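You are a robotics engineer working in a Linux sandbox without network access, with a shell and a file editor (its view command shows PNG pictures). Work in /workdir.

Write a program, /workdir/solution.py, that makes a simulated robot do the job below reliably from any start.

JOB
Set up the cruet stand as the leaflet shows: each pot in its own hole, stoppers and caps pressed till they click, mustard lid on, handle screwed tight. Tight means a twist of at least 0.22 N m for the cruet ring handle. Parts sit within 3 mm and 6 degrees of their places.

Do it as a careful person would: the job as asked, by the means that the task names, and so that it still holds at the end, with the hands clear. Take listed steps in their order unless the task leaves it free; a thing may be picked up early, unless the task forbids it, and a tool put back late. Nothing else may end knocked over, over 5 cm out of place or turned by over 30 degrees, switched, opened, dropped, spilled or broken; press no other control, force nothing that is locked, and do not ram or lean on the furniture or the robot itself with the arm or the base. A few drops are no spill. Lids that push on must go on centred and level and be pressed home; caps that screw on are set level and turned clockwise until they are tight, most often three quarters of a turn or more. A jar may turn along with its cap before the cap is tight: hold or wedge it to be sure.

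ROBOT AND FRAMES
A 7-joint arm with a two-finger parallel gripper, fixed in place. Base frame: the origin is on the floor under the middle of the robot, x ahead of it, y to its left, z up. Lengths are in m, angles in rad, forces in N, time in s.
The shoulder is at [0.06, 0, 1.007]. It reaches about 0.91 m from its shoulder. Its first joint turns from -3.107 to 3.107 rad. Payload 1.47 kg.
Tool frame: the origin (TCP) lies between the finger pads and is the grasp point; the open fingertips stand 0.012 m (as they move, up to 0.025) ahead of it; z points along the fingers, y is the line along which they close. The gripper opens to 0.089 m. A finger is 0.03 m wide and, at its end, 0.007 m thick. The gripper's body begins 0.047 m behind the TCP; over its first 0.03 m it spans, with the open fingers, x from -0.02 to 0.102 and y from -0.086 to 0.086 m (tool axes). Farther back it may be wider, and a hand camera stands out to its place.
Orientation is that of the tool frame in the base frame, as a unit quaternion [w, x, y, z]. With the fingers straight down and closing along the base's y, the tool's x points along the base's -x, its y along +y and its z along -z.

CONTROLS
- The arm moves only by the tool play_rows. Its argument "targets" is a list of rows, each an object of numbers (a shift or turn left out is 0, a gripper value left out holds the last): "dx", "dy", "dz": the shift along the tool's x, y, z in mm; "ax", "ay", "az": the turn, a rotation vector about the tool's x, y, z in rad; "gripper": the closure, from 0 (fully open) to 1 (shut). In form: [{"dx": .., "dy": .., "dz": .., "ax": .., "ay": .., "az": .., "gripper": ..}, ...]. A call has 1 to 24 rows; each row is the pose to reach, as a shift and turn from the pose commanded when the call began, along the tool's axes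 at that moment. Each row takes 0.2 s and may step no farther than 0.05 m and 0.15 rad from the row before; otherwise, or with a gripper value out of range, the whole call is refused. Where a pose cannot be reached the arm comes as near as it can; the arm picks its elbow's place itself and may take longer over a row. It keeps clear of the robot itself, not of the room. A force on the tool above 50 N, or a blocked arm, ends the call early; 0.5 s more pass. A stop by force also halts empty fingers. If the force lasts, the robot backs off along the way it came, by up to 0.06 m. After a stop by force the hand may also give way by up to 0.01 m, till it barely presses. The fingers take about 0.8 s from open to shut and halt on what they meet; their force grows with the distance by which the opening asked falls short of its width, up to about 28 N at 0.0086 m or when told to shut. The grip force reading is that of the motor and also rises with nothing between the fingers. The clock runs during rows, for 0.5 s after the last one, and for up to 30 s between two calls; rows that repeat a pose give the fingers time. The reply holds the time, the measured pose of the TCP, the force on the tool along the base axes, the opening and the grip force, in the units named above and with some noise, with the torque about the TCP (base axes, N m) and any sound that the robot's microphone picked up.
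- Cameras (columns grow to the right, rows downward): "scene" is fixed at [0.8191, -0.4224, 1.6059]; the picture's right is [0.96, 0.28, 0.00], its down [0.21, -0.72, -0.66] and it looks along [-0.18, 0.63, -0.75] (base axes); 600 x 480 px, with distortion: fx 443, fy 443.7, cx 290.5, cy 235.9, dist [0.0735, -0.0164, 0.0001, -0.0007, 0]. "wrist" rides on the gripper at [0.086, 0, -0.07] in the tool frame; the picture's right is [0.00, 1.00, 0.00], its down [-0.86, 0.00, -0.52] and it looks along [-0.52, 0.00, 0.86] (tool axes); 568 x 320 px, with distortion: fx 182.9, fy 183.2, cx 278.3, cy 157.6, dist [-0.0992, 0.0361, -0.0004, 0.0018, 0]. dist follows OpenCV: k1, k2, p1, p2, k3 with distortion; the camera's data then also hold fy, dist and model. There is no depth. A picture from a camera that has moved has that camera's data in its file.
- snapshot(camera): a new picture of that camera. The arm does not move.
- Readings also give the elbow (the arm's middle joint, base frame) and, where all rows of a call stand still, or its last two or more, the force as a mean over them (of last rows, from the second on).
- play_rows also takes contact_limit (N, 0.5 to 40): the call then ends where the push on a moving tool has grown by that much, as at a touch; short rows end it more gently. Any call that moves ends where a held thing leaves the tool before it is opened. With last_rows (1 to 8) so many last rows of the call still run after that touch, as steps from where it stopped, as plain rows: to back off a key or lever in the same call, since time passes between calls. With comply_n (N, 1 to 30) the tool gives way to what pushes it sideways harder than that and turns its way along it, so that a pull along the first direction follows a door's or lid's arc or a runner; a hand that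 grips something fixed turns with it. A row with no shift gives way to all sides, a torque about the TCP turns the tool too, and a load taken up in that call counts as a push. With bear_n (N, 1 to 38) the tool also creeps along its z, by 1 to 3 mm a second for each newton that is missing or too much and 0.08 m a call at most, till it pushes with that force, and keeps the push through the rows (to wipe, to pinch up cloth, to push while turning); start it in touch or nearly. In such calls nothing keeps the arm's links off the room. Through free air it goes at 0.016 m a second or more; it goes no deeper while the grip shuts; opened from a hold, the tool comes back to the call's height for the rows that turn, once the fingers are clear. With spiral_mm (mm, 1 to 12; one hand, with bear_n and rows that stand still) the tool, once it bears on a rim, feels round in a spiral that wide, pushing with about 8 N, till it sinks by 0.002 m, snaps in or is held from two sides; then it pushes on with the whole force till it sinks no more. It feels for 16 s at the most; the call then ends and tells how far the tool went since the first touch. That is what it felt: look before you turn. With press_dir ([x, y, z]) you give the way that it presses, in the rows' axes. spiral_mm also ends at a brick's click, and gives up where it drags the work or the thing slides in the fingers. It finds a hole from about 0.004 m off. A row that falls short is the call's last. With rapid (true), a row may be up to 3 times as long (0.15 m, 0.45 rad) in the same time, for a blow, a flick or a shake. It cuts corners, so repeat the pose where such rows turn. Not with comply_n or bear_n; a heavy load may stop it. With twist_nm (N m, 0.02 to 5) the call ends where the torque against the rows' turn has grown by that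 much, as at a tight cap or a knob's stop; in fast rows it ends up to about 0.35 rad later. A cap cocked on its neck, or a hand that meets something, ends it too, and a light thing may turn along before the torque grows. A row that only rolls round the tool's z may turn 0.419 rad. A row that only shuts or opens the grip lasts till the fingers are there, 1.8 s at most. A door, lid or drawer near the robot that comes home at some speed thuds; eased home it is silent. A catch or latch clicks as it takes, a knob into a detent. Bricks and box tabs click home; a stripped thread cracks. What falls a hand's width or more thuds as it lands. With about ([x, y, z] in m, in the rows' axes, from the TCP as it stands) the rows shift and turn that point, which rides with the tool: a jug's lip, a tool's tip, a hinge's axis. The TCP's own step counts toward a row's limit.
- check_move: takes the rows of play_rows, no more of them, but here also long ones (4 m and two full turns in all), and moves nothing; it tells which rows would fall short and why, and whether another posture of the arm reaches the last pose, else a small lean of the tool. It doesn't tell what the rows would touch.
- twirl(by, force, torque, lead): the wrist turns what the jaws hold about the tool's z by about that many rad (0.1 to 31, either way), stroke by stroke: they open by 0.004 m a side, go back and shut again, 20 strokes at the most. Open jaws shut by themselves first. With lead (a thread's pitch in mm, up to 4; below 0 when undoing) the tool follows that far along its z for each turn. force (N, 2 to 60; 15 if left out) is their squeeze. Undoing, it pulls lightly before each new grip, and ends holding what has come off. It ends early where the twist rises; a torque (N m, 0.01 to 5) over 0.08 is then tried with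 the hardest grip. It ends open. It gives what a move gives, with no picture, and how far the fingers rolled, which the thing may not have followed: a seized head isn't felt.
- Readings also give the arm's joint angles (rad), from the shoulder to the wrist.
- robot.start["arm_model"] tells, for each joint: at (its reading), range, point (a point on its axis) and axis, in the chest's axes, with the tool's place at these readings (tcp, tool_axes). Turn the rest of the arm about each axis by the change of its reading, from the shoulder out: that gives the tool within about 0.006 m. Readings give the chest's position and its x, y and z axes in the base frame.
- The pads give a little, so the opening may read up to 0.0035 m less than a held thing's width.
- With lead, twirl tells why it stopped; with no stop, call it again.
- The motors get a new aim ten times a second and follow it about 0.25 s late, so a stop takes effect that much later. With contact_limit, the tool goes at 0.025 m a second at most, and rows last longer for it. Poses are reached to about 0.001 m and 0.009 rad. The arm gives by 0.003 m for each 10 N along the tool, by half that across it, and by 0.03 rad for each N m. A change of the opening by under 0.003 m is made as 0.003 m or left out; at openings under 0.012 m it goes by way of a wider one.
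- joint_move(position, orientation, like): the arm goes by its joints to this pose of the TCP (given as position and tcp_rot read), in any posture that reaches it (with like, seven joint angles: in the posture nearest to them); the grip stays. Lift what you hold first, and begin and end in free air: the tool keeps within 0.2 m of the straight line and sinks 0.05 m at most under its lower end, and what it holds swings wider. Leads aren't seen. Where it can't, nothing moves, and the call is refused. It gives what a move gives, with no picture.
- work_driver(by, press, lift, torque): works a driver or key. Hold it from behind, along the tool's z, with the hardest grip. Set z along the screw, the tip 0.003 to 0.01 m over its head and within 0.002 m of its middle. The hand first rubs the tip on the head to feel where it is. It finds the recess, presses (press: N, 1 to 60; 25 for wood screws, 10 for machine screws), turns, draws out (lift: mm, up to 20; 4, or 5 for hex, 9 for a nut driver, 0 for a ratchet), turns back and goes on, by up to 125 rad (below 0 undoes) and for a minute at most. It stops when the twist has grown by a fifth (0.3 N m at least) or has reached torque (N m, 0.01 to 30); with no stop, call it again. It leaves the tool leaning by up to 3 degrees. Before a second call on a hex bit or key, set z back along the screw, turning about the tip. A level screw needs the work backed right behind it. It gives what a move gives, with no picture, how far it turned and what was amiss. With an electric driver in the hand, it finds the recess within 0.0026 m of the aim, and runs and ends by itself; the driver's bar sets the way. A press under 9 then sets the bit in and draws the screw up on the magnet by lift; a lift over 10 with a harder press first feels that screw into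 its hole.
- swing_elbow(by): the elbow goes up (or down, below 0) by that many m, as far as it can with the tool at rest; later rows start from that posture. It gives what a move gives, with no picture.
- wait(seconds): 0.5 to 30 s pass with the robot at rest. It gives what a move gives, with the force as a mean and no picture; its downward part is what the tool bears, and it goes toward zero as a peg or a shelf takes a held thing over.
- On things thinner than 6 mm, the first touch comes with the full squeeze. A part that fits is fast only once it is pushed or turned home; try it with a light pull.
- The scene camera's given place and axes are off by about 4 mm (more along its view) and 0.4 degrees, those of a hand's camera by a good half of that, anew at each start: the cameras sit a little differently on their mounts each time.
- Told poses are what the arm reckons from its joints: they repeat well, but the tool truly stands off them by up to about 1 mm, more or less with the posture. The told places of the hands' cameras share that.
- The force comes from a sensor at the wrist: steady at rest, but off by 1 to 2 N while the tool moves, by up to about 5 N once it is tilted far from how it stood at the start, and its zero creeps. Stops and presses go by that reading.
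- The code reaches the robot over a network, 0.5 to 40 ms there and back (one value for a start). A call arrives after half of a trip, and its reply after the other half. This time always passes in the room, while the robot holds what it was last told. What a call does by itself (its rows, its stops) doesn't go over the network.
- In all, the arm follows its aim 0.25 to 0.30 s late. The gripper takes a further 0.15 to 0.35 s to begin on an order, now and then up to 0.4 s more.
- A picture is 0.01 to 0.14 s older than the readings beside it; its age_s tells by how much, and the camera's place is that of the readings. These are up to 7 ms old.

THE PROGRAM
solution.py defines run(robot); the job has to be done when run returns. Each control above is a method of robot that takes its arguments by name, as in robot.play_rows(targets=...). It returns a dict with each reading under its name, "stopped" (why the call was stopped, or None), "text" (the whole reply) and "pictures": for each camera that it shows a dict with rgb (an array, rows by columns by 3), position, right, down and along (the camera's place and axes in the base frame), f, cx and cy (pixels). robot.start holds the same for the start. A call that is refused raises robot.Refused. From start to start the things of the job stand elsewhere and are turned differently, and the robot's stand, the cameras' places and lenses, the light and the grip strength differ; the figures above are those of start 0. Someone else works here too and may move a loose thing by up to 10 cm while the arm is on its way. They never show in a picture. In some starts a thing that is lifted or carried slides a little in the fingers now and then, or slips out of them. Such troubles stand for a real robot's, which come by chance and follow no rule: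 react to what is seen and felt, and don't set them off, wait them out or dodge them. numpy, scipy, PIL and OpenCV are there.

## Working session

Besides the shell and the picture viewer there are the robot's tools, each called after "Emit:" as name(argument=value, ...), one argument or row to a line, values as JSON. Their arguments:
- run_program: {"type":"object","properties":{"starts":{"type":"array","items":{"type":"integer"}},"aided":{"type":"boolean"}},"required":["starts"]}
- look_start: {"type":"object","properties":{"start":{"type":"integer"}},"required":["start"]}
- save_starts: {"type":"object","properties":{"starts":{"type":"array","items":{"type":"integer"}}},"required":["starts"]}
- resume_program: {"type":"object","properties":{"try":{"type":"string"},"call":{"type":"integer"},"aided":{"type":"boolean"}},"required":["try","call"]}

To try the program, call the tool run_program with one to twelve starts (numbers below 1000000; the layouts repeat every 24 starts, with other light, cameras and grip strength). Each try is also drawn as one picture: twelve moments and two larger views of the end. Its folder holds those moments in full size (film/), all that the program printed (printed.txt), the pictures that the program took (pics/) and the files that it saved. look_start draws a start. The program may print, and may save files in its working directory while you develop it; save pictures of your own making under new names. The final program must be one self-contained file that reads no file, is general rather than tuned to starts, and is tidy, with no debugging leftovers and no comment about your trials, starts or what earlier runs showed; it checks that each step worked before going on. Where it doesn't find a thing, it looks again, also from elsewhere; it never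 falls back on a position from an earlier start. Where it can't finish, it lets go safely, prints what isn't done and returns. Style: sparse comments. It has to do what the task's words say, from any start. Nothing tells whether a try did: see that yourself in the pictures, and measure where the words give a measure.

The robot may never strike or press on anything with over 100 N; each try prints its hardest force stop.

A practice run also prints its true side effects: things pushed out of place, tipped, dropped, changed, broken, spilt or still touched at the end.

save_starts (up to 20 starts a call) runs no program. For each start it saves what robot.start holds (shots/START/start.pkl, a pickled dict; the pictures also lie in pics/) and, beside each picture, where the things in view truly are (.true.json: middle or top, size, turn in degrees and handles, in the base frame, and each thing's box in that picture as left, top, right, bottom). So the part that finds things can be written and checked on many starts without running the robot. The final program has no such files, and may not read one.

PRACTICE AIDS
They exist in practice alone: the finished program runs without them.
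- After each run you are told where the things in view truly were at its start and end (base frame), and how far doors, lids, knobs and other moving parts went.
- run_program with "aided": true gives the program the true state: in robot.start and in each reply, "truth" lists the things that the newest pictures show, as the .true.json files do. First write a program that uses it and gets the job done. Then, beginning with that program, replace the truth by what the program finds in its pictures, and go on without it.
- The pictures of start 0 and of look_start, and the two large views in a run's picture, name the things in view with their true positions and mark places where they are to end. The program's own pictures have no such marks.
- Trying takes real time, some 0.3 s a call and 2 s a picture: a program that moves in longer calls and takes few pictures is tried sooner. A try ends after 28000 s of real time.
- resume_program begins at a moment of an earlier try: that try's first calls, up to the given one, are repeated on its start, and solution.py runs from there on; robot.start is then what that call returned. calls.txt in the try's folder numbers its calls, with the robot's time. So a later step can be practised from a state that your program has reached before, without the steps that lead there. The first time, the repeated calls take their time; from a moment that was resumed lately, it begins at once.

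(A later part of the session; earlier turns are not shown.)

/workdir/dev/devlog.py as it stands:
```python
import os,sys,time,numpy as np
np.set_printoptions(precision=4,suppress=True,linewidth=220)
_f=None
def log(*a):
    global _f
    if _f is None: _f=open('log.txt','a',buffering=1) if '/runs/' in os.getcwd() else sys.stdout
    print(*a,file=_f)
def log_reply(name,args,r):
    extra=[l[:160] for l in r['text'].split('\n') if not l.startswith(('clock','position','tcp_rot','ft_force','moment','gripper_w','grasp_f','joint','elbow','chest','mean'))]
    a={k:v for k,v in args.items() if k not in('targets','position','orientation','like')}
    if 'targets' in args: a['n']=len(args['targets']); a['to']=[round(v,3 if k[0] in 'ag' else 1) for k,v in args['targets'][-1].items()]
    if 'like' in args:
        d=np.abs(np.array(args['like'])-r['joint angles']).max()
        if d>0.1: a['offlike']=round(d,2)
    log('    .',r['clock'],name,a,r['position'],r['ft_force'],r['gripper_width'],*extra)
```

```bash
cd /workdir/dev; cat p1_base.py p2_shapes.py
```

```text
"""Sets up the cruet stand: sleeve, gallery, pots, lid and caps, cruets, stoppers, ring handle."""
import base64
import io
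import itertools
from dataclasses import dataclass
from functools import cached_property

import cv2
import numpy as np
from scipy import ndimage
from scipy.spatial.transform import Rotation
from devlog import *  # DEV

MM = 1e-3
DEG = np.pi / 180
UP = np.array([0.0, 0.0, 1.0])
TABLE = 0.74
OPEN = 0.0888


class Trouble(Exception):
    """A step did not work out; it may be tried again."""


# ---------------------------------------------------------------- geometry

def norm(v):
    return np.sqrt(np.einsum('...i,...i', v, v))


def unit(v):
    return np.asarray(v) / (norm(v)[..., None] + 1e-12)


def rot(vec):
    return Rotation.from_rotvec(vec).as_matrix()


def rotvec(R):
    return Rotation.from_matrix(R).as_rotvec()


def frame(R=np.eye(3), p=(0.0, 0.0, 0.0)):
    R, p = np.asarray(R), np.asarray(p)
    T = np.zeros(np.broadcast_shapes(R.shape[:-2], p.shape[:-1]) + (4, 4))
    T[..., :3, :3], T[..., :3, 3], T[..., 3, 3] = R, p, 1
    return T


def inv(T):
    R = np.swapaxes(T[..., :3, :3], -1, -2)
    return frame(R, -(R @ T[..., :3, 3:])[..., 0])


def apply(T, points):
    """Points (n, 3) or (3,) through one pose, or (n, 3) through many."""
    shift = T[..., :3, 3] if T.ndim == 2 else T[..., None, :3, 3]
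    return np.asarray(points) @ np.swapaxes(T[..., :3, :3], -1, -2) + shift


def shifted(T, by):
    return frame(p=by) @ T


def turn_z(angle):
    return frame(rot(np.multiply.outer(angle, UP)))


def heading(v):
    return np.arctan2(v[..., 1], v[..., 0])


def level(angle):
    return np.stack([np.cos(angle), np.sin(angle), 0 * angle], -1)


def angle_between(a, b):
    return np.arccos(np.clip((unit(a) * unit(b)).sum(-1), -1, 1))


def swing(a, b):
    """The smallest rotation that takes direction a to direction b."""
    n = np.cross(a, b)
    if norm(n) < 1e-9:
        n = np.cross(a, [0.6, 0.8, 0.1])
    return rot(unit(n) * angle_between(a, b))


def tool_rot(yaw, tilt=0.0):
    """Fingers down, the camera looking toward yaw; tilt swings the fingers that way."""
    return rot([0, 0, yaw]) @ rot([0, -tilt, 0]) @ np.diag([-1.0, 1.0, -1.0])


# ---------------------------------------------------------------- shapes, as signed distances

def box(p, centre, half, corner=0.0):
    q = np.abs(p - np.multiply(centre, MM)) - np.multiply(half, MM)
    flat = q[..., :2] + corner * MM
    side = norm(np.maximum(flat, 0)) + np.minimum(flat.max(-1), 0) - corner * MM
    return np.hypot(np.maximum(side, 0), np.maximum(q[..., 2], 0)) + np.minimum(np.maximum(side, q[..., 2]), 0)


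def slope(shape, p, step=0.3 * MM):
    d = shape(p[..., None, :] + step * np.vstack([np.eye(3), -np.eye(3)]))
    return (d[..., :3] - d[..., 3:]) / (2 * step)


class Turned:
    """A solid of revolution about z, from its outline (radius, height) in mm."""
    STEP, RIM = 0.25, 30.0

    def __init__(self, outline):
        line = np.array(outline, float)
        self.outline = line * MM
        r = np.arange(0, line[:, 0].max() + self.RIM, self.STEP)
        z = np.arange(-self.RIM, line[-1, 1] + self.RIM, self.STEP)
        p = np.stack(np.meshgrid(r, z, indexing='ij'), -1)
        line = np.vstack([[0, line[0, 1]], line, [0, line[-1, 1]]])
        d = np.full(p.shape[:2], np.inf)
        for a, b in zip(line, line[1:]):
            t = np.clip((p - a) @ (b - a) / ((b - a) @ (b - a) + 1e-12), 0, 1)
            d = np.minimum(d, norm(p - a - t[..., None] * (b - a)))
        inside = p[..., 0] < np.interp(z, line[1:-1, 1], line[1:-1, 0], left=-1, right=-1)
        self.table = (np.where(inside, -d, d) * MM).astype(np.float32)

    def __call__(self, p):
        u = np.hypot(p[..., 0], p[..., 1]) / (self.STEP * MM)
        v = (p[..., 2] / MM + self.RIM) / self.STEP
        rows, cols = self.table.shape
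        uc, vc = np.minimum(u, rows - 1.001), np.clip(v, 0, cols - 1.001)
        i, j = uc.astype(np.intp), vc.astype(np.intp)
        a, b, t, k = uc - i, vc - j, self.table.ravel(), i * cols + j
        d = (t[k] * (1 - b) + t[k + 1] * b) * (1 - a) + (t[k + cols] * (1 - b) + t[k + cols + 1] * b) * a
        return d + np.hypot(u - uc, v - vc) * self.STEP * MM
from p1_base import *  # DEV


SHAKER = Turned([(14.5, 0), (16.5, 2), (16.5, 56), (13.3, 56.1), (13.3, 62.5), (12, 64)])
CRUET = Turned([(21, 0), (23.5, 3), (23.5, 68), (21, 74), (12.5, 85), (10.7, 90), (10.7, 107), (12.5, 109),
                (12.5, 114)])
STEM = Turned([(12.5, 0), (12.5, 23), (5.8, 31), (5.8, 75), (3, 78)])
STUD = Turned([(6, 77), (4, 79), (4, 93), (1, 98)])
TURNED = {
    'sleeve': Turned([(14, 0), (14, 28)]),
    'mustard': Turned([(17.5, 0), (20, 3), (20, 54)]),
    'salt': SHAKER, 'pepper': SHAKER, 'oil': CRUET, 'vinegar': CRUET,
    'lid': Turned([(14, 0), (16, 2), (16, 6), (20, 6.1), (20, 9), (5.5, 12), (5, 16), (7.8, 20), (7.8, 24), (4, 28)]),
    'cap': Turned([(17, 0), (17, 13), (12.5, 17), (5, 18)]),
    'stopper': Turned([(5.7, 0), (7, 3), (7, 11), (11.8, 11.1), (11.8, 23.5), (10, 26.5), (6, 28)]),
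}
RING_HEIGHT, RING_RADIUS, RING_WIRE = 98.5 * MM, 22 * MM, 4 * MM
# Where each pot goes, in mm on the foot (y toward the cruets), and the radii of its pad and hole.
SEATS = {'mustard': (0, -38.7, 18, 21), 'pepper': (66, -36, 14.7, 17.5), 'salt': (-66, -36, 14.7, 17.5),
         'vinegar': (58, 30, 21.5, 24.5), 'oil': (-58, 30, 21.5, 24.5)}
FOOT_TOP = 22 * MM


def handle_shape(p):
    wire = np.hypot(np.hypot(p[..., 0], p[..., 2] - RING_HEIGHT) - RING_RADIUS, p[..., 1]) - RING_WIRE
    return np.minimum(STEM(p), wire)


def gallery_shape(p):
    plate = box(p, (0, -1, 3), (93.7, 64.2, 3))
    for x, y, _, hole in SEATS.values():
        plate = np.maximum(plate, hole * MM - np.hypot(p[..., 0] - x * MM, p[..., 1] - y * MM))
    return np.minimum(plate, box(p, (0, 0, 15), (13, 13, 15)))


def foot_shape(p):
    return np.minimum(np.minimum(box(p, (0, 0, 11), (99.3, 69.3, 11), 13.5), box(p, (0, 0, 39), (6, 6, 38))), STUD(p))


def rack_shape(p):
    return np.minimum(box(p, (0, 0, 4), (135, 140, 4)), box(p, (0, 15, 11), (50, 14, 11)))


def rails_shape(p):
    rails = box(np.concatenate([np.abs(p[..., :1]), p[..., 1:]], -1), (28, 60, 8), (3.5, 60, 8))
    return np.minimum(np.minimum(box(p, (0, 0, 4), (135, 140, 4)), rails), box(p, (-85, -85, 10), (4, 4, 10), 4))


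def leaflet_shape(p):
    return box((p - [0, 0, 0.1325]) @ rot([54.2 * DEG, 0, 0]), (0, 0, 0), (210, 162, 2))


@dataclass
class Kind:
    shape: object
    height: float
    radius: float
    marks: tuple = ()  # mouths, pads and fixtures as discs: x, y, z, radius (mm), and the way they face

    @property
    def bound(self):
        return np.hypot(self.height / 2, self.radius)

    @cached_property
    def skin(self):
        """Points on the surface, about 6 mm apart."""
        across, along = np.arange(-self.radius, self.radius + 0.006, 0.006), np.arange(0, self.height + 0.006, 0.006)
        p = np.stack(np.meshgrid(across, across, along), -1).reshape(-1, 3)
        p = p[np.abs(self.shape(p)) < 0.0035]
        for _ in range(2):
            p = p - self.shape(p)[:, None] * unit(slope(self.shape, p))
        return p


MOUTHS = {'sleeve': [(0, 0, 28, 9, 1), (0, 0, 0, 9, -1)], 'mustard': [(0, 0, 54, 16.5, 1)], 'cap': [(0, 0, 0, 14, -1)],
          'salt': [(0, 0, 64, 10.3, 1)], 'pepper': [(0, 0, 64, 10.3, 1)],
          'oil': [(0, 0, 114, 7.3, 1)], 'vinegar': [(0, 0, 114, 7.3, 1)]}
KINDS = {name: Kind(s, s.outline[-1, 1], s.outline[:, 0].max(), MOUTHS.get(name, ())) for name, s in TURNED.items()}
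KINDS.update(
    handle=Kind(handle_shape, 0.125, 0.0265), gallery=Kind(gallery_shape, 0.03, 0.115),
    foot=Kind(foot_shape, 0.098, 0.122, [(x, y, 22, pad, 1) for x, y, pad, _ in SEATS.values()]),
    rack=Kind(rack_shape, 0.022, 0.192, [(x, 15, 22, 14, 1) for x in (-36, -12, 12, 36)]),
    rails=Kind(rails_shape, 0.02, 0.195, [(-85, -85, 17, 5, 1)] + [(x, y, 15, 4, 1) for x in (-28, 28) for y in range(4, 120, 8)]),
    leaflet=Kind(leaflet_shape, 0.265, 0.232))
BOARDS = ('rack', 'rails')
CLASSES = ('board', 'leaflet', 'foot', 'gallery', 'sleeve', 'mustard', 'lid', 'salt', 'pepper', 'cap', 'oil', 'vinegar',
           'stopper', 'handle', 'mark')


@dataclass(eq=False)
class Thing:
    kind: str
    T: np.ndarray
    placed: bool = False

    @property
    def label(self):
        return 'board' if self.kind in BOARDS else self.kind

    @property
    def axis(self):
        return self.T[:3, 2]

    @property
    def middle(self):
        return self.at(KINDS[self.kind].height / 2)

    def at(self, height):
        return self.T[:3, 3] + height * self.axis

    def distance(self, points):
        return KINDS[self.kind].shape((points - self.T[:3, 3]) @ self.T[:3, :3])


def clearance(balls, things, most=0.03):
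    """The least gap between each set of balls (..., n, 4) and the table or the things."""
    p, r = balls[..., :3], balls[..., 3]
    gap = np.minimum(p[..., 2] - r - TABLE, most)
    flat = p.reshape(-1, 3)
    low, high = flat.min(0), flat.max(0)
    for thing in things:
        middle, reach = thing.middle, KINDS[thing.kind].bound + most
        if norm(middle - np.clip(middle, low, high)) < reach + r.max():
            near = ((p - middle) ** 2).sum(-1) < (reach + r) ** 2
            gap[near] = np.minimum(gap[near], thing.distance(p[near]) - r[near])
    return gap.min(-1)


def moved(T, balls):
    p = apply(T, balls[:, :3])
    return np.concatenate([p, np.broadcast_to(balls[:, 3:], p.shape[:-1] + (1,))], -1)


# ---------------------------------------------------------------- the hand

def tip_depth(width):
    return np.sqrt(0.055 ** 2 - (width / 2 - 0.009) ** 2) - 0.0299


def hand_balls(width):
    """The hand as balls (x, y, z, radius) in the tool frame: first the pads, then the rest."""
    w, t = width / 2 / MM, tip_depth(width) / MM
    pads = [(x, w + y, t - z, 0) for x in (-15, -7.5, 0, 7.5, 15) for y in (0, 7) for z in (0, 7, 14, 22, 30, 38)]
    links = [(x, w + 10, t - z, 4) for x in (-8, 0, 8) for z in (11, 19, 28, 37)]
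    links += [(x, w + 11, t - 46, 9) for x in (-8, 8)] + [(x, (w + 31) / 2 + 2, (t - 122) / 2 + 8, 8) for x in (-8, 8)]
    links += [(0, w + 19, t - 54, 12), (0, w + 27, t - 63, 13), (0, w + 34, t - 76, 16)]
    links += [(x, y, -58, 14) for x in (-9, 9) for y in (0, 14, 28, 42)]
    links += [(x, y, -82, 22) for x in (-12, 12) for y in (0, 18, 36)]
    links += [(x, y, -115, 30) for x in (-11, 11) for y in (0, 24)] + [(0, 55, -145, 20)]
    links += [(-43, 6, -92, 20), (-43, 6, -115, 20), (90, 4, -80, 24), (68, 0, -105, 14), (50, 0, -122, 14)]
    links += [(0, 0, z, 48) for z in (-175, -210, -245, -280)]
    both = [np.vstack([part, np.multiply(part, (1, -1, 1, 1))]) * MM for part in (np.array(pads), np.array(links))]
    return both[0], both[1]
```

```bash
cd /workdir/dev; cat p3_arm.py p4_view.py
```

```text
from p2_shapes import *  # DEV


# ---------------------------------------------------------------- the arm

class Chain:
    """The arm's kinematics, for many postures at once."""

    def __init__(self, start):
        model, chest = start['arm_model'], np.array(start['chest position'])
        self.zero = np.array(model['at'])
        self.low, self.high = np.array(model['range']).T + [[0.12], [-0.12]]
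        self.low[3] = 0.62  # short of a straight elbow
        self.points, self.axes = np.array(model['point']) + chest, unit(np.array(model['axis']))
        self.tool = frame(np.array(model['tool_axes']).T, np.array(model['tcp']) + chest)
        self.cross = np.cross(np.eye(3), self.axes[:, None])

    def forward(self, q):
        R, t = np.eye(3), np.zeros((len(q), 3))
        points, axes = np.empty((2, len(q), 7, 3))
        for i, K in enumerate(self.cross):
            points[:, i], axes[:, i] = R @ self.points[i] + t, R @ self.axes[i]
            turn = (q[:, i] - self.zero[i])[:, None, None]
            R = R @ (np.eye(3) + np.sin(turn) * K + (1 - np.cos(turn)) * (K @ K))
            t = points[:, i] - R @ self.points[i]
        return frame(R, t) @ self.tool, points, axes

    def inverse(self, T, q, rounds=12, settle=0.0):
        """Postures near q for the tool poses T, and which are reached; settle draws the elbow upright."""
        q = np.array(np.broadcast_to(q, (len(T), 7)))
        for k in range(rounds):
            now, points, axes = self.forward(q)
            error = np.hstack([T[:, :3, 3] - now[:, :3, 3], 0.3 * rotvec((T @ inv(now))[:, :3, :3])])
            J = np.concatenate([np.cross(axes, now[:, None, :3, 3] - points), 0.3 * axes], 2)
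            Jt = J.transpose(0, 2, 1)
            wish = -settle * (k < rounds - 4) * q * [0, 0, 1, 0, 0.15, 0, 0]
            rest = error[..., None] - Jt @ wish[..., None]
            step = wish + (J @ np.linalg.solve(Jt @ J + 2e-4 * np.eye(6), rest))[..., 0]
            q += step / np.maximum(1, np.abs(step).max(1, keepdims=True) / 0.6)
            q[:, :6] = np.clip(q[:, :6], self.low[:6], self.high[:6])
        if settle:
            q[:, 6] = (q[:, 6] + np.pi) % (2 * np.pi) - np.pi
        return q, (norm(error) < 0.7 * MM) & (np.abs(q[:, 6]) < self.high[6])

    def postures(self, T):
        bearing = heading(T[:, :3, 3] - 0.25 * T[:, :3, 2] - self.points[0])
        q = np.tile([0, 0.3, 0, 1.7, 0, 1.1, 0], (len(T), 1))
        q[:, 0] = bearing
        x = (inv(self.forward(q)[0]) @ T)[:, :3, :3]
        q[:, 6] = np.arctan2(x[:, 1, 0] - x[:, 0, 1], x[:, 0, 0] + x[:, 1, 1])
        return self.inverse(T, q, 20, 0.4)

    def balls(self, q):
        """The wrist and the forearm as balls, and the tool's pose."""
        T, points, axes = self.forward(q)
        wrist, back = points[:, 5:6], axes[:, 4:5] * np.sign(((points[:, 3:4] - points[:, 5:6]) * axes[:, 4:5]).sum(-1, keepdims=True))
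        p = np.concatenate([wrist + axes[:, 5:6] * np.array([[-0.04], [0.04]]),
                            wrist + back * np.arange(0.05, 0.36, 0.05)[:, None]], 1)
        return np.concatenate([p, np.full(p.shape[:2] + (1,), 0.062)], -1), T


class Slipped(Trouble):
    """The held part has left the fingers."""


class Refused(Trouble):
    """The robot did not take a call."""


class Arm:
    """Moves the robot, clear of the things that are known."""

    def __init__(self, robot, things):
        self.robot, self.things, self.chain = robot, things, Chain(robot.start)
        self.held, self.hold = None, None
        self.take(robot.start)

    def take(self, reply):
        w, x, y, z = reply['tcp_rot']
        self.T = frame(Rotation.from_quat([x, y, z, w]).as_matrix(), reply['position'])
        self.q, self.width = np.array(reply['joint angles']), reply['gripper_width']
        self.force = np.array(reply.get('mean force', reply['ft_force']))
        if self.held:
            self.held.T = self.T @ self.hold

    def call(self, name, **args):
        try:
            reply = getattr(self.robot, name)(**args)
        except self.robot.Refused as why:
            log('   REFUSED', name, why)  # DEV
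            raise Refused(f'{name} was refused: {why}') from None
        self.take(reply)
        log_reply(name, args, reply)  # DEV
        if self.held and 'left the tool' in (reply['stopped'] or ''):
            raise Slipped(f'the {self.held.kind} slipped out')
        return reply

    def grip(self, width):
        return self.call('play_rows', targets=[{'gripper': float(np.clip(1 - width / OPEN, 0, 1))}])

    def line(self, T, step=0.03, **options):
        """A straight move; the reply tells whether it was stopped."""
        while True:
            D = inv(self.T) @ T
            way = np.r_[D[:3, 3] / MM, rotvec(D[:3, :3])]
            count = int(np.ceil(max(norm(D[:3, 3]) / step, norm(way[3:]) / 0.12, 1)))
            rows = [dict(zip(('dx', 'dy', 'dz', 'ax', 'ay', 'az'), (way * (i + 1) / count).tolist()))
                    for i in range(min(count, 24))]
            before = self.T
            reply = self.call('play_rows', targets=rows, **options)
            if count <= 24 or reply['stopped'] or norm((self.T - before)[:3, 3]) < step:
                return reply

    def reach(self, T, within=0.6 * MM, **options):
        """A straight move through free air that has to arrive."""
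        for _ in range(3):
            stopped = self.line(T, **options)['stopped']
            off = inv(self.T) @ T
            miss = norm(off[:3, 3]) + 0.08 * norm(rotvec(off[:3, :3]))
            if stopped or miss < within:
                break
        if miss > within + 3 * MM:
            raise Trouble(f'the hand did not get there ({stopped or "out of reach"})')

    def body(self, width=None):
        """The hand and what it holds, as balls in the tool frame."""
        parts = list(hand_balls(self.width if width is None else width))
        if self.held:
            skin = apply(self.hold, KINDS[self.held.kind].skin)[::3]
            parts.append(np.c_[skin, np.full(len(skin), 2 * MM)])
        return np.vstack(parts)

    def gaps(self, q, body):
        links, T = self.chain.balls(q)
        return clearance(np.concatenate([moved(T, body), links], 1), [t for t in self.things if t is not self.held])

    @staticmethod
    def between(a, b, step):
        count = int(np.ceil(max(np.abs(b - a)[:6].max(), abs(b - a)[6] / 4, 1e-6) / step))
        return a + np.linspace(0, 1, count + 1)[1:, None] * (b - a)

    def route(self, goal):
        """Postures that lead to the goal: straight, or over raised stations."""
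        body, ends = self.body(), np.array([self.q, goal])
        need = min(0.02, self.gaps(ends, body).min() - 2 * MM)
        stations = []
        for q, T in zip(ends, self.chain.forward(ends)[0]):
            inward = unit((self.chain.points[0] - T[:3, 3]) * [1, 1, 0])
            shifts = np.array([UP * up + inward * back for up in (0, 0.03, 0.07, 0.12, 0.2, 0.3) for back in (0, 0.06, 0.15, 0.25)])
            postures, reached = self.chain.inverse(shifted(T, shifts), q)
            free = [(norm(s), p) for s, p, ok in zip(shifts, postures, reached)
                    if ok and norm(s) and self.gaps(self.between(q, p, 0.03), body).min() >= need]
            stations.append([(0.0, q)] + free)
            if len(stations) == 1 and self.gaps(self.between(q, goal, 0.03), body).min() >= need:
                return [goal]
        for (_, a), (_, b) in sorted(itertools.product(*stations), key=lambda pair: pair[0][0] + pair[1][0]):
            if all(self.gaps(self.between(a, b, step), body).min() >= need for step in (0.15, 0.03)):
                return [a, b, goal]
        raise Trouble('no free way')

    def travel(self, T, goal=None):
        """Goes by the joints to a pose in free air."""
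        if goal is None:
            (goal,), (reached,) = self.chain.postures(T[None])
            if not reached:
                raise Trouble('a pose is out of reach')
        last = self.q
        for station in self.route(goal):
            if np.abs(station - last).max() > 1e-3:
                for q in self.between(last, station, 0.9):
                    self.swing_to(q)
            last = station

    def swing_to(self, q):
        T = self.chain.forward(q[None])[0][0]
        x, y, z, w = Rotation.from_matrix(T[:3, :3]).as_quat().tolist()
        try:
            stopped = self.call('joint_move', position=T[:3, 3].tolist(), orientation=[w, x, y, z],
                                like=q.tolist())['stopped']
        except Refused:
            for T in self.chain.forward(self.between(self.q, q, 0.25))[0]:
                self.reach(T, 10 * MM)
            return
        if stopped:
            raise Trouble(f'the arm was stopped: {stopped}')
from p3_arm import *  # DEV


# ---------------------------------------------------------------- pictures

ROWS = 288  # below this row the wrist camera sees only the palm


def fold(x):
    h, w, c = x.shape
    return x.reshape(h // 2, 2, w // 2, 2, c).transpose(0, 2, 1, 3, 4).reshape(h // 2, w // 2, 4 * c)


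def unfold(x):
    h, w, c = x.shape
    return x.reshape(h, w, 2, 2, c // 4).transpose(0, 2, 1, 3, 4).reshape(2 * h, 2 * w, c // 4)


class Segmenter:
    """A small U-Net that gives, for each pixel, the share that each class covers."""

    def __init__(self, weights=None):
        if weights is None:
            stored = np.load(io.BytesIO(base64.b85decode(WEIGHTS)))
            weights = [(stored[f'w{i}'] * stored[f's{i}'], stored[f'b{i}']) for i in range(len(stored) // 3)]
        self.weights = weights

    def __call__(self, rgb):
        layers = iter(self.weights)

        def mix(x):
            w, b = next(layers)
            return x @ w + b

        def conv(x):
            (w, b), (rows, cols, _), padded = next(layers), x.shape, np.pad(x, ((1, 1), (1, 1), (0, 0)))
            return np.maximum(b + sum(padded[i:i + rows, j:j + cols] @ w[i, j] for i in range(3) for j in range(3)), 0)

        cols = rgb.shape[1]
        x = np.pad(rgb, ((0, 0), (0, -cols % 16), (0, 0)), 'edge').astype(np.float32)
        x = conv(conv(fold(np.sqrt(x) / 3 - 3.3)))
        skips = []
        for _ in range(3):
            skips.append(x)
            x = mix(fold(x))
            x = x + conv(conv(x))
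        while skips:
            x = unfold(mix(x)) + skips.pop()
            x = x + conv(x)
        x = unfold(mix(conv(x)))[:, :cols]
        shares = np.exp(x[..., :-1] - x[..., :-1].max(-1, keepdims=True))
        shares = np.dstack([shares[..., 1:] / shares.sum(-1, keepdims=True), 0.5 + 0.5 * np.tanh(x[..., -1] / 2)])
        return dict(zip(CLASSES, np.ascontiguousarray(np.moveaxis(np.round(255 * shares).astype(np.uint8), -1, 0))))


class View:
    """A wrist picture, segmented, with the camera's place."""

    def __init__(self, picture, maps, tool, width, mount):
        self.told = frame(np.array([picture['right'], picture['down'], picture['along']]).T, picture['position'])
        self.lens = np.array([[picture['f'], 0, picture['cx']], [0, picture['fy'], picture['cy']], [0, 0, 1]])
        self.dist, self.size = np.array(picture['dist'], float), (ROWS, picture['rgb'].shape[1])
        self.maps, self.tool, self.width, self.mount = maps, tool, width, mount
        self.outlines = {}

    @property
    def T(self):
        return self.told @ self.mount

    def project(self, points):
        """Pixels of the points, and which of them lie in the picture."""
        p = apply(inv(self.T), points)
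        z = np.maximum(p[..., 2], 0.4 * norm(p))
        x, y = p[..., 0] / z, p[..., 1] / z
        (k1, k2, p1, p2, k3), r2 = self.dist, x * x + y * y
        scale = 1 + r2 * (k1 + r2 * (k2 + r2 * k3)) + 2 * (p1 * y + p2 * x)
        uv = np.stack([x * scale + p2 * r2, y * scale + p1 * r2], -1) * self.lens.diagonal()[:2] + self.lens[:2, 2]
        return uv, (z == p[..., 2]) & (uv >= 0).all(-1) & (uv <= np.array(self.size[::-1]) - 1).all(-1)

    def rays(self, uv):
        """Directions of the pixels in the camera's frame."""
        if not len(uv):
            return np.zeros((0, 3))
        xy = cv2.undistortPointsIter(uv[:, None].astype(float), self.lens, self.dist, None, None, (1, 20, 0))[:, 0]
        return unit(np.c_[xy, np.ones(len(xy))])

    @cached_property
    def open(self):
        """The pixels that the fingers leave free."""
        mask = np.ones(self.size, np.uint8)
        w, t = self.width / 2 / MM, tip_depth(self.width) / MM
        slabs = (((15.5, w, w + 7.5, t + 0.5), (15.5, w, w + 7.5, t - 39)),
                 ((11, w + 6, w + 14, t - 7), (11, w + 4, w + 16, t - 38)),
                 ((14, w + 2, w + 19, t - 38), (14, w + 2, w + 23, t - 55)),
                 ((13, w + 6, w + 25, t - 48), (13, 30, max(w + 38, 62), -58)),
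                 ((14, w + 2, w + 16, t - 44), (14, 8, 32, -55)))
        for slab, side in itertools.product(slabs, (-1, 1)):
            corners = [(s * x, side * y, z) for x, y0, y1, z in slab for s in (-1, 1) for y in (y0, y1)]
            uv = self.project(apply(self.tool, np.array(corners) * MM))[0]
            cv2.fillConvexPoly(mask, cv2.convexHull(np.round(uv).astype(np.int32)), 0)
        return cv2.erode(mask, np.ones((3, 3))).astype(bool)

    def share(self, name, uv, inside=True):
        """The class's share at the pixels, and which of them can be seen."""
        u, v = np.moveaxis(np.clip(np.round(uv).astype(int), 0, np.array(self.size[::-1]) - 1), -1, 0)
        return self.maps[name][v, u] / 255, inside & self.open[v, u]

    def outline(self, name):
        """Rays through the class's borders, to a fraction of a pixel, and how sharp the border is there."""
        if name not in self.outlines:
            m = self.maps[name].astype(np.float32) / 255 - 0.5
            points, sharpness = [], []
            for step in ((0, 1), (1, 0)):
                a, b = m[:m.shape[0] - step[0], :m.shape[1] - step[1]], m[step[0]:, step[1]:]
                v, u = np.nonzero((a * b < 0) & self.open[step[0]:, step[1]:])
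                a, b = a[v, u], b[v, u]
                points.append(np.c_[u, v] + (a / (a - b))[:, None] * step[::-1])
                sharpness.append(np.abs(a - b))
            self.outlines[name] = self.rays(np.vstack(points)), np.concatenate(sharpness)
        return self.outlines[name]
```

```bash
cd /workdir/dev; cat p5_fit.py
```

```text
from p4_view import *  # DEV


# ---------------------------------------------------------------- finding things in pictures

PIXEL = 1 / 183
FREE = np.array([0.03, 0.03, 0.03, 1.0, 1.0, 1.0])  # how far a pose may stray: x, y, z and the three turns
FLAT = np.array([0.03, 0.03, 1e-5, 1e-4, 1e-4, 1.0])


def nearest(thing, origins, rays, limit=np.inf, rounds=3):
    """How far along each ray it passes closest to the thing, and how close."""
    half, rows = KINDS[thing.kind].bound, np.arange(len(rays))
    t, limit = ((thing.middle - origins) * rays).sum(-1), np.reshape(limit, (-1, 1))
    for count in [int(9 + half / 0.004) if half < 0.15 else 25] + [7] * rounds:
        ts = np.clip(t[:, None] + np.linspace(-half, half, count), 0.02, limit)
        d = thing.distance(origins[..., None, :] + rays[:, None] * ts[..., None])
        k = d.argmin(1)
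        t, half = ts[rows, k], 2 * half / (count - 1)
    return t, d[rows, k]


def on_marks(thing, origins, rays):
    """The same for the edges of the thing's marks, with the way out of the mark."""
    x, y, z, radius, facing = np.array(KINDS[thing.kind].marks).T
    towards = (rays @ thing.axis)[:, None]
    centres = apply(thing.T, np.c_[x, y, z] * MM) - origins[..., None, :]
    t = (centres @ thing.axis) / np.where(np.abs(towards) < 1e-3, 1e-3, towards)
    off = rays[:, None] * t[..., None] - centres
    d = np.where((towards * facing < -0.12) & (t > 0), norm(off) - radius * MM, 1.0)
    rows, k = np.arange(len(rays)), d.argmin(1)
    out = unit(off[rows, k])
    out = out - thing.axis * (out * rays).sum(-1, keepdims=True) / np.where(np.abs(towards) < 0.1, 1, towards)
    return np.maximum(t[rows, k], 0.02), d[rows, k] / norm(out), unit(out)


def passes(thing, origin, rays, margin):
    to = thing.middle - origin
    return (rays @ to > 0) & (norm(np.cross(rays, to)) < KINDS[thing.kind].bound + margin) | (norm(to) < KINDS[thing.kind].bound)


def hidden(origin, rays, t, others):
    covered = np.zeros(len(rays), bool)
    for other in others:
        near = passes(other, origin, rays, 0.003) & ~covered
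        if other.kind not in BOARDS and near.any():
            along, d = nearest(other, origin, rays[near], t[near] - 4 * MM, 1)
            covered[near] = d < 0.5 * MM + along * PIXEL
    return covered


class Edges:
    """The rays along a thing's outline and marks in some views, and the pose that it is expected near."""

    def __init__(self, thing, views, others, leeway=FREE, axes=np.eye(3), most=150):
        self.thing, self.views, self.leeway, self.axes, self.anchor = thing, views, leeway, axes, thing.T
        found = [np.zeros((0, 6))]
        for (i, view), mark in itertools.product(enumerate(views), range(1 + bool(KINDS[thing.kind].marks))):
            own, sharpness = view.outline('mark' if mark else thing.label)
            origin, rays = view.T[:3, 3], own @ view.T[:3, :3].T
            keep = np.flatnonzero(passes(thing, origin, rays, 0.008))
            keep = keep[np.linspace(0, len(keep) - 1, min(len(keep), most)).astype(int)]
            if len(keep):
                t = (on_marks if mark else nearest)(thing, origin, rays[keep])[0]
                keep = keep[~hidden(origin, rays[keep], t, others)]
                weight = np.minimum(sharpness[keep] / 0.5, 1) ** 2 * min(1, 30 / (len(keep) + 1))
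                found.append(np.c_[own[keep], weight, np.tile([i, mark], (len(keep), 1))])
        found = np.vstack(found)
        self.own, self.weight, self.index, self.mark = found[:, :3], found[:, 3], found[:, 4].astype(int), found[:, 5] > 0

    def equations(self, scale):
        """Weighted misses in pixels, and how they change with the thing's pose and with the camera's mount."""
        cameras = np.array([view.T for view in self.views])[self.index]
        R, origins = cameras[:, :3, :3], cameras[:, :3, 3]
        rays = (R @ self.own[..., None])[..., 0]
        thing, mark = self.thing, self.mark
        t, d, out = np.zeros(len(rays)), np.zeros(len(rays)), np.zeros_like(rays)
        t[~mark], d[~mark] = nearest(thing, origins[~mark], rays[~mark])
        out[~mark] = slope(thing.distance, (origins + rays * t[:, None])[~mark])
        if mark.any():
            t[mark], d[mark], out[mark] = on_marks(thing, origins[mark], rays[mark])
        out -= rays * (out * rays).sum(-1, keepdims=True)
        self.miss = d / (t * PIXEL)
        root = np.sqrt(self.weight) * (norm(out) > 0.25) / (1 + (self.miss / scale) ** 2) / 0.4
        out, arm = unit(out) * (root / (t * PIXEL))[:, None], rays * t[:, None]
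        by_pose = -np.hstack([out @ self.axes, np.cross(origins + arm - thing.middle, out) @ self.axes])
        by_mount = np.hstack([(v[:, None] @ R)[:, 0] for v in (out, np.cross(arm, out))])
        return self.miss * root, by_pose, by_mount

    def strayed(self):
        anchor = Thing(self.thing.kind, self.anchor)
        return np.r_[(self.thing.middle - anchor.middle) @ self.axes, rotvec((self.thing.T @ inv(anchor.T))[:3, :3]) @ self.axes]

    def shift(self, step):
        middle, R = self.thing.middle, rot(self.axes @ step[3:])
        self.thing.T = frame(R, middle + self.axes @ step[:3] - R @ middle) @ self.thing.T


def fit(edges, scales=(6, 4, 3, 2, 1.5, 1.2, 1.2), mount=None, slack=(0.004,) * 3 + (0.006,) * 3):
    """Moves the things, and the camera's mount if given, till their outlines match; gives the poses' uncertainty."""
    prior = np.concatenate([e.leeway for e in edges] + [[1e-7] * 6 if mount is None else slack]) ** -2.0
    for scale in scales:
        off = np.zeros(6) if mount is None else np.r_[mount[:3, 3], rotvec(mount[:3, :3])]
        H, g = np.diag(prior), prior * np.concatenate([e.strayed() for e in edges] + [off])
        for i, e in enumerate(edges):
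            miss, by_pose, by_mount = e.equations(scale)
            J, own = np.hstack([by_pose, by_mount]), np.r_[6 * i:6 * i + 6, -6:0]
            H[np.ix_(own, own)] += J.T @ J
            g[own] += J.T @ miss
        damping = np.tile([0.004] * 3 + [0.12] * 3, len(edges) + 1) ** -2.0
        step = -np.linalg.solve(H + np.diag(damping), g).reshape(-1, 6)
        for e, own in zip(edges, step):
            e.shift(own * (1.3 if scale > 1.5 else 1))
        if mount is not None:
            mount[:] = mount @ frame(rot(step[-1, 3:]), step[-1, :3])
    return np.sqrt(np.linalg.inv(H).diagonal()).reshape(-1, 6)


class Patch:
    """Pixels round a thing in some views, to tell how well a pose explains them."""

    def __init__(self, thing, views, others, across=30):
        self.parts, bound = [], KINDS[thing.kind].bound
        shell = thing.middle + bound * unit(np.array(list(itertools.product((-1, 0, 1), repeat=3)), float))
        for view in views:
            uv = np.clip(view.project(shell)[0], 0, np.array(view.size[::-1]) - 1)
            low, high = uv.min(0), uv.max(0)
            step = max(1, np.sqrt(np.prod(high - low)) / across)
            uv = np.round(np.mgrid[low[0]:high[0]:step, low[1]:high[1]:step].reshape(2, -1).T)
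            (share, free), marks = view.share(thing.label, uv), view.share('mark', uv)[0]
            origin, rays = view.T[:3, 3], view.rays(uv) @ view.T[:3, :3].T
            free &= passes(thing, origin, rays, 0)
            if free.any():
                t = nearest(thing, origin, rays[free], rounds=1)[0]
                free[free] = (share[free] > 0.5) | ~hidden(origin, rays[free], t, others)
            self.parts.append((origin, rays[free], share[free], (marks * share)[free]))

    def overlaps(self, thing):
        """For each view the area that model and picture share, and the area that either covers."""
        sums = np.zeros((len(self.parts), 2))
        for total, (origin, rays, share, marks) in zip(sums, self.parts):
            if len(rays):
                layers = [(nearest(thing, origin, rays, rounds=2), share, 1)]
                if KINDS[thing.kind].marks:
                    layers.append((on_marks(thing, origin, rays), marks, 1.5))
                for (t, d, *_), seen, weight in layers:
                    model = np.clip(0.5 - d / (t * PIXEL), 0, 1)
                    total += weight * np.array([np.minimum(model, seen).sum(), np.maximum(model, seen).sum()])
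        return sums

    def agreement(self, thing):
        shared, either = self.overlaps(thing).sum(0)
        return shared / (either + 3)


class Votes:
    """A grid over the table that tells where the views agree on a class."""
    CELL = 0.01

    def __init__(self, views, centre, half, height):
        self.corner = np.r_[centre[:2] - half, TABLE + self.CELL / 2]
        counts = np.round(np.array([2 * half, 2 * half, height]) / self.CELL).astype(int)
        grid = self.corner + self.CELL * np.moveaxis(np.indices(counts), 0, -1)
        self.views, self.pixels = views, []
        for view in views:
            uv, inside = view.project(grid)
            u, v = np.moveaxis(np.round(uv * inside[..., None]).astype(np.int32), -1, 0)
            self.pixels.append((v * view.size[1] + u, inside & view.open[v, u]))

    def of(self, label):
        total, count, best = 0, 0, 0
        for view, (pixel, free) in zip(self.views, self.pixels):
            share = view.maps[label].ravel()[pixel] * free / np.float32(255)
            total, count, best = total + share, count + free, np.maximum(best, share)
        return (total - best) / np.maximum(count - 1, 1).astype(np.float32) * (count > 1)

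    def spots(self, kind, most):
        """Likely poses, standing on the table for the big things and upright at some height for the parts."""
        size, votes = KINDS[kind], self.of(Thing(kind, None).label)
        if size.bound < 0.1:
            score, yaws = ndimage.gaussian_filter(votes, size.bound / 2.2 / self.CELL, mode='constant'), None
        else:
            skin = size.skin[np.linspace(0, len(size.skin) - 1, 260).astype(int)] + UP * 0.016 * (kind == 'gallery')
            padded, (nx, ny, nz) = np.pad(np.moveaxis(votes, 2, 0), ((0, 0), (25, 25), (25, 25))), votes.shape
            yaws = np.arange(0, 360, 7.5) * DEG
            cells = np.round(apply(turn_z(yaws), skin) / self.CELL + [25, 25, -0.45]).astype(int)
            score = np.dstack([sum(padded[min(k, nz - 1), i:i + nx, j:j + ny] for i, j, k in c) for c in cells]) / len(skin)
        found = []
        while len(found) < most and score.max() > 0.04:
            i, j, k = np.unravel_index(score.argmax(), score.shape)
            p = self.corner + self.CELL * np.array([i, j, k])
            if yaws is None:
                found.append(frame(p=p - UP * size.height / 2))
            else:
                found.append(frame(rot(UP * yaws[k]), [p[0], p[1], TABLE + 0.016 * (kind == 'gallery')]))
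            r = int(np.ceil(size.radius * (1.3 if yaws is None else 0.9) / self.CELL))
            score[max(i - r, 0):i + r + 1, max(j - r, 0):j + r + 1] = 0
        return found


def guesses(kind, T):
    """Poses about the same middle from which to start fitting."""
    quarters = turn_z(np.arange(4) * 90 * DEG)
    if kind == 'leaflet':
        return [T]
    if KINDS[kind].bound > 0.1:
        return T @ quarters
    lying = turn_z(np.arange(8) * 45 * DEG) @ frame(rot([90 * DEG, 0, 0]))
    ends = turn_z(np.arange(3) * 60 * DEG) if kind == 'handle' else frame(rot([[0, 0, 0], [np.pi, 0, 0]]))
    centre = frame(p=UP * KINDS[kind].height / 2)
    return T @ centre @ np.concatenate([ends, lying]) @ inv(centre)


def leeway_of(kind):
    if kind == 'gallery':
        return np.array([0.03, 0.03, 0.01, 0.08, 0.08, 1.0])
    return FLAT if KINDS[kind].bound > 0.1 else FREE


def refine(thing, views, others, leeway=None, **options):
    edges = Edges(thing, views, others, leeway_of(thing.kind) if leeway is None else leeway, **options)
    return fit([edges], (3, 2, 1.5, 1.2, 1.2))[0]


def identify(kinds, T, views, others):
    """The thing of one of the kinds that best explains the views near T, and how well it does."""
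    tries = [Thing(kind, guess) for kind in kinds for guess in guesses(kind, T)]
    patch = Patch(tries[0], views, others)
    edges = Edges(tries[0], views, others, leeway_of(kinds[0]), most=40)
    for thing in tries:
        edges.thing, edges.anchor = thing, thing.T
        fit([edges], (10, 6, 4, 3, 2, 2))
    tries = sorted(tries, key=patch.agreement)[-3:]
    for thing in tries:
        refine(thing, views, others, most=80)
    patch = Patch(tries[-1], views, others, 45)
    return max(((thing, patch.agreement(thing)) for thing in tries), key=lambda pair: pair[1])
```

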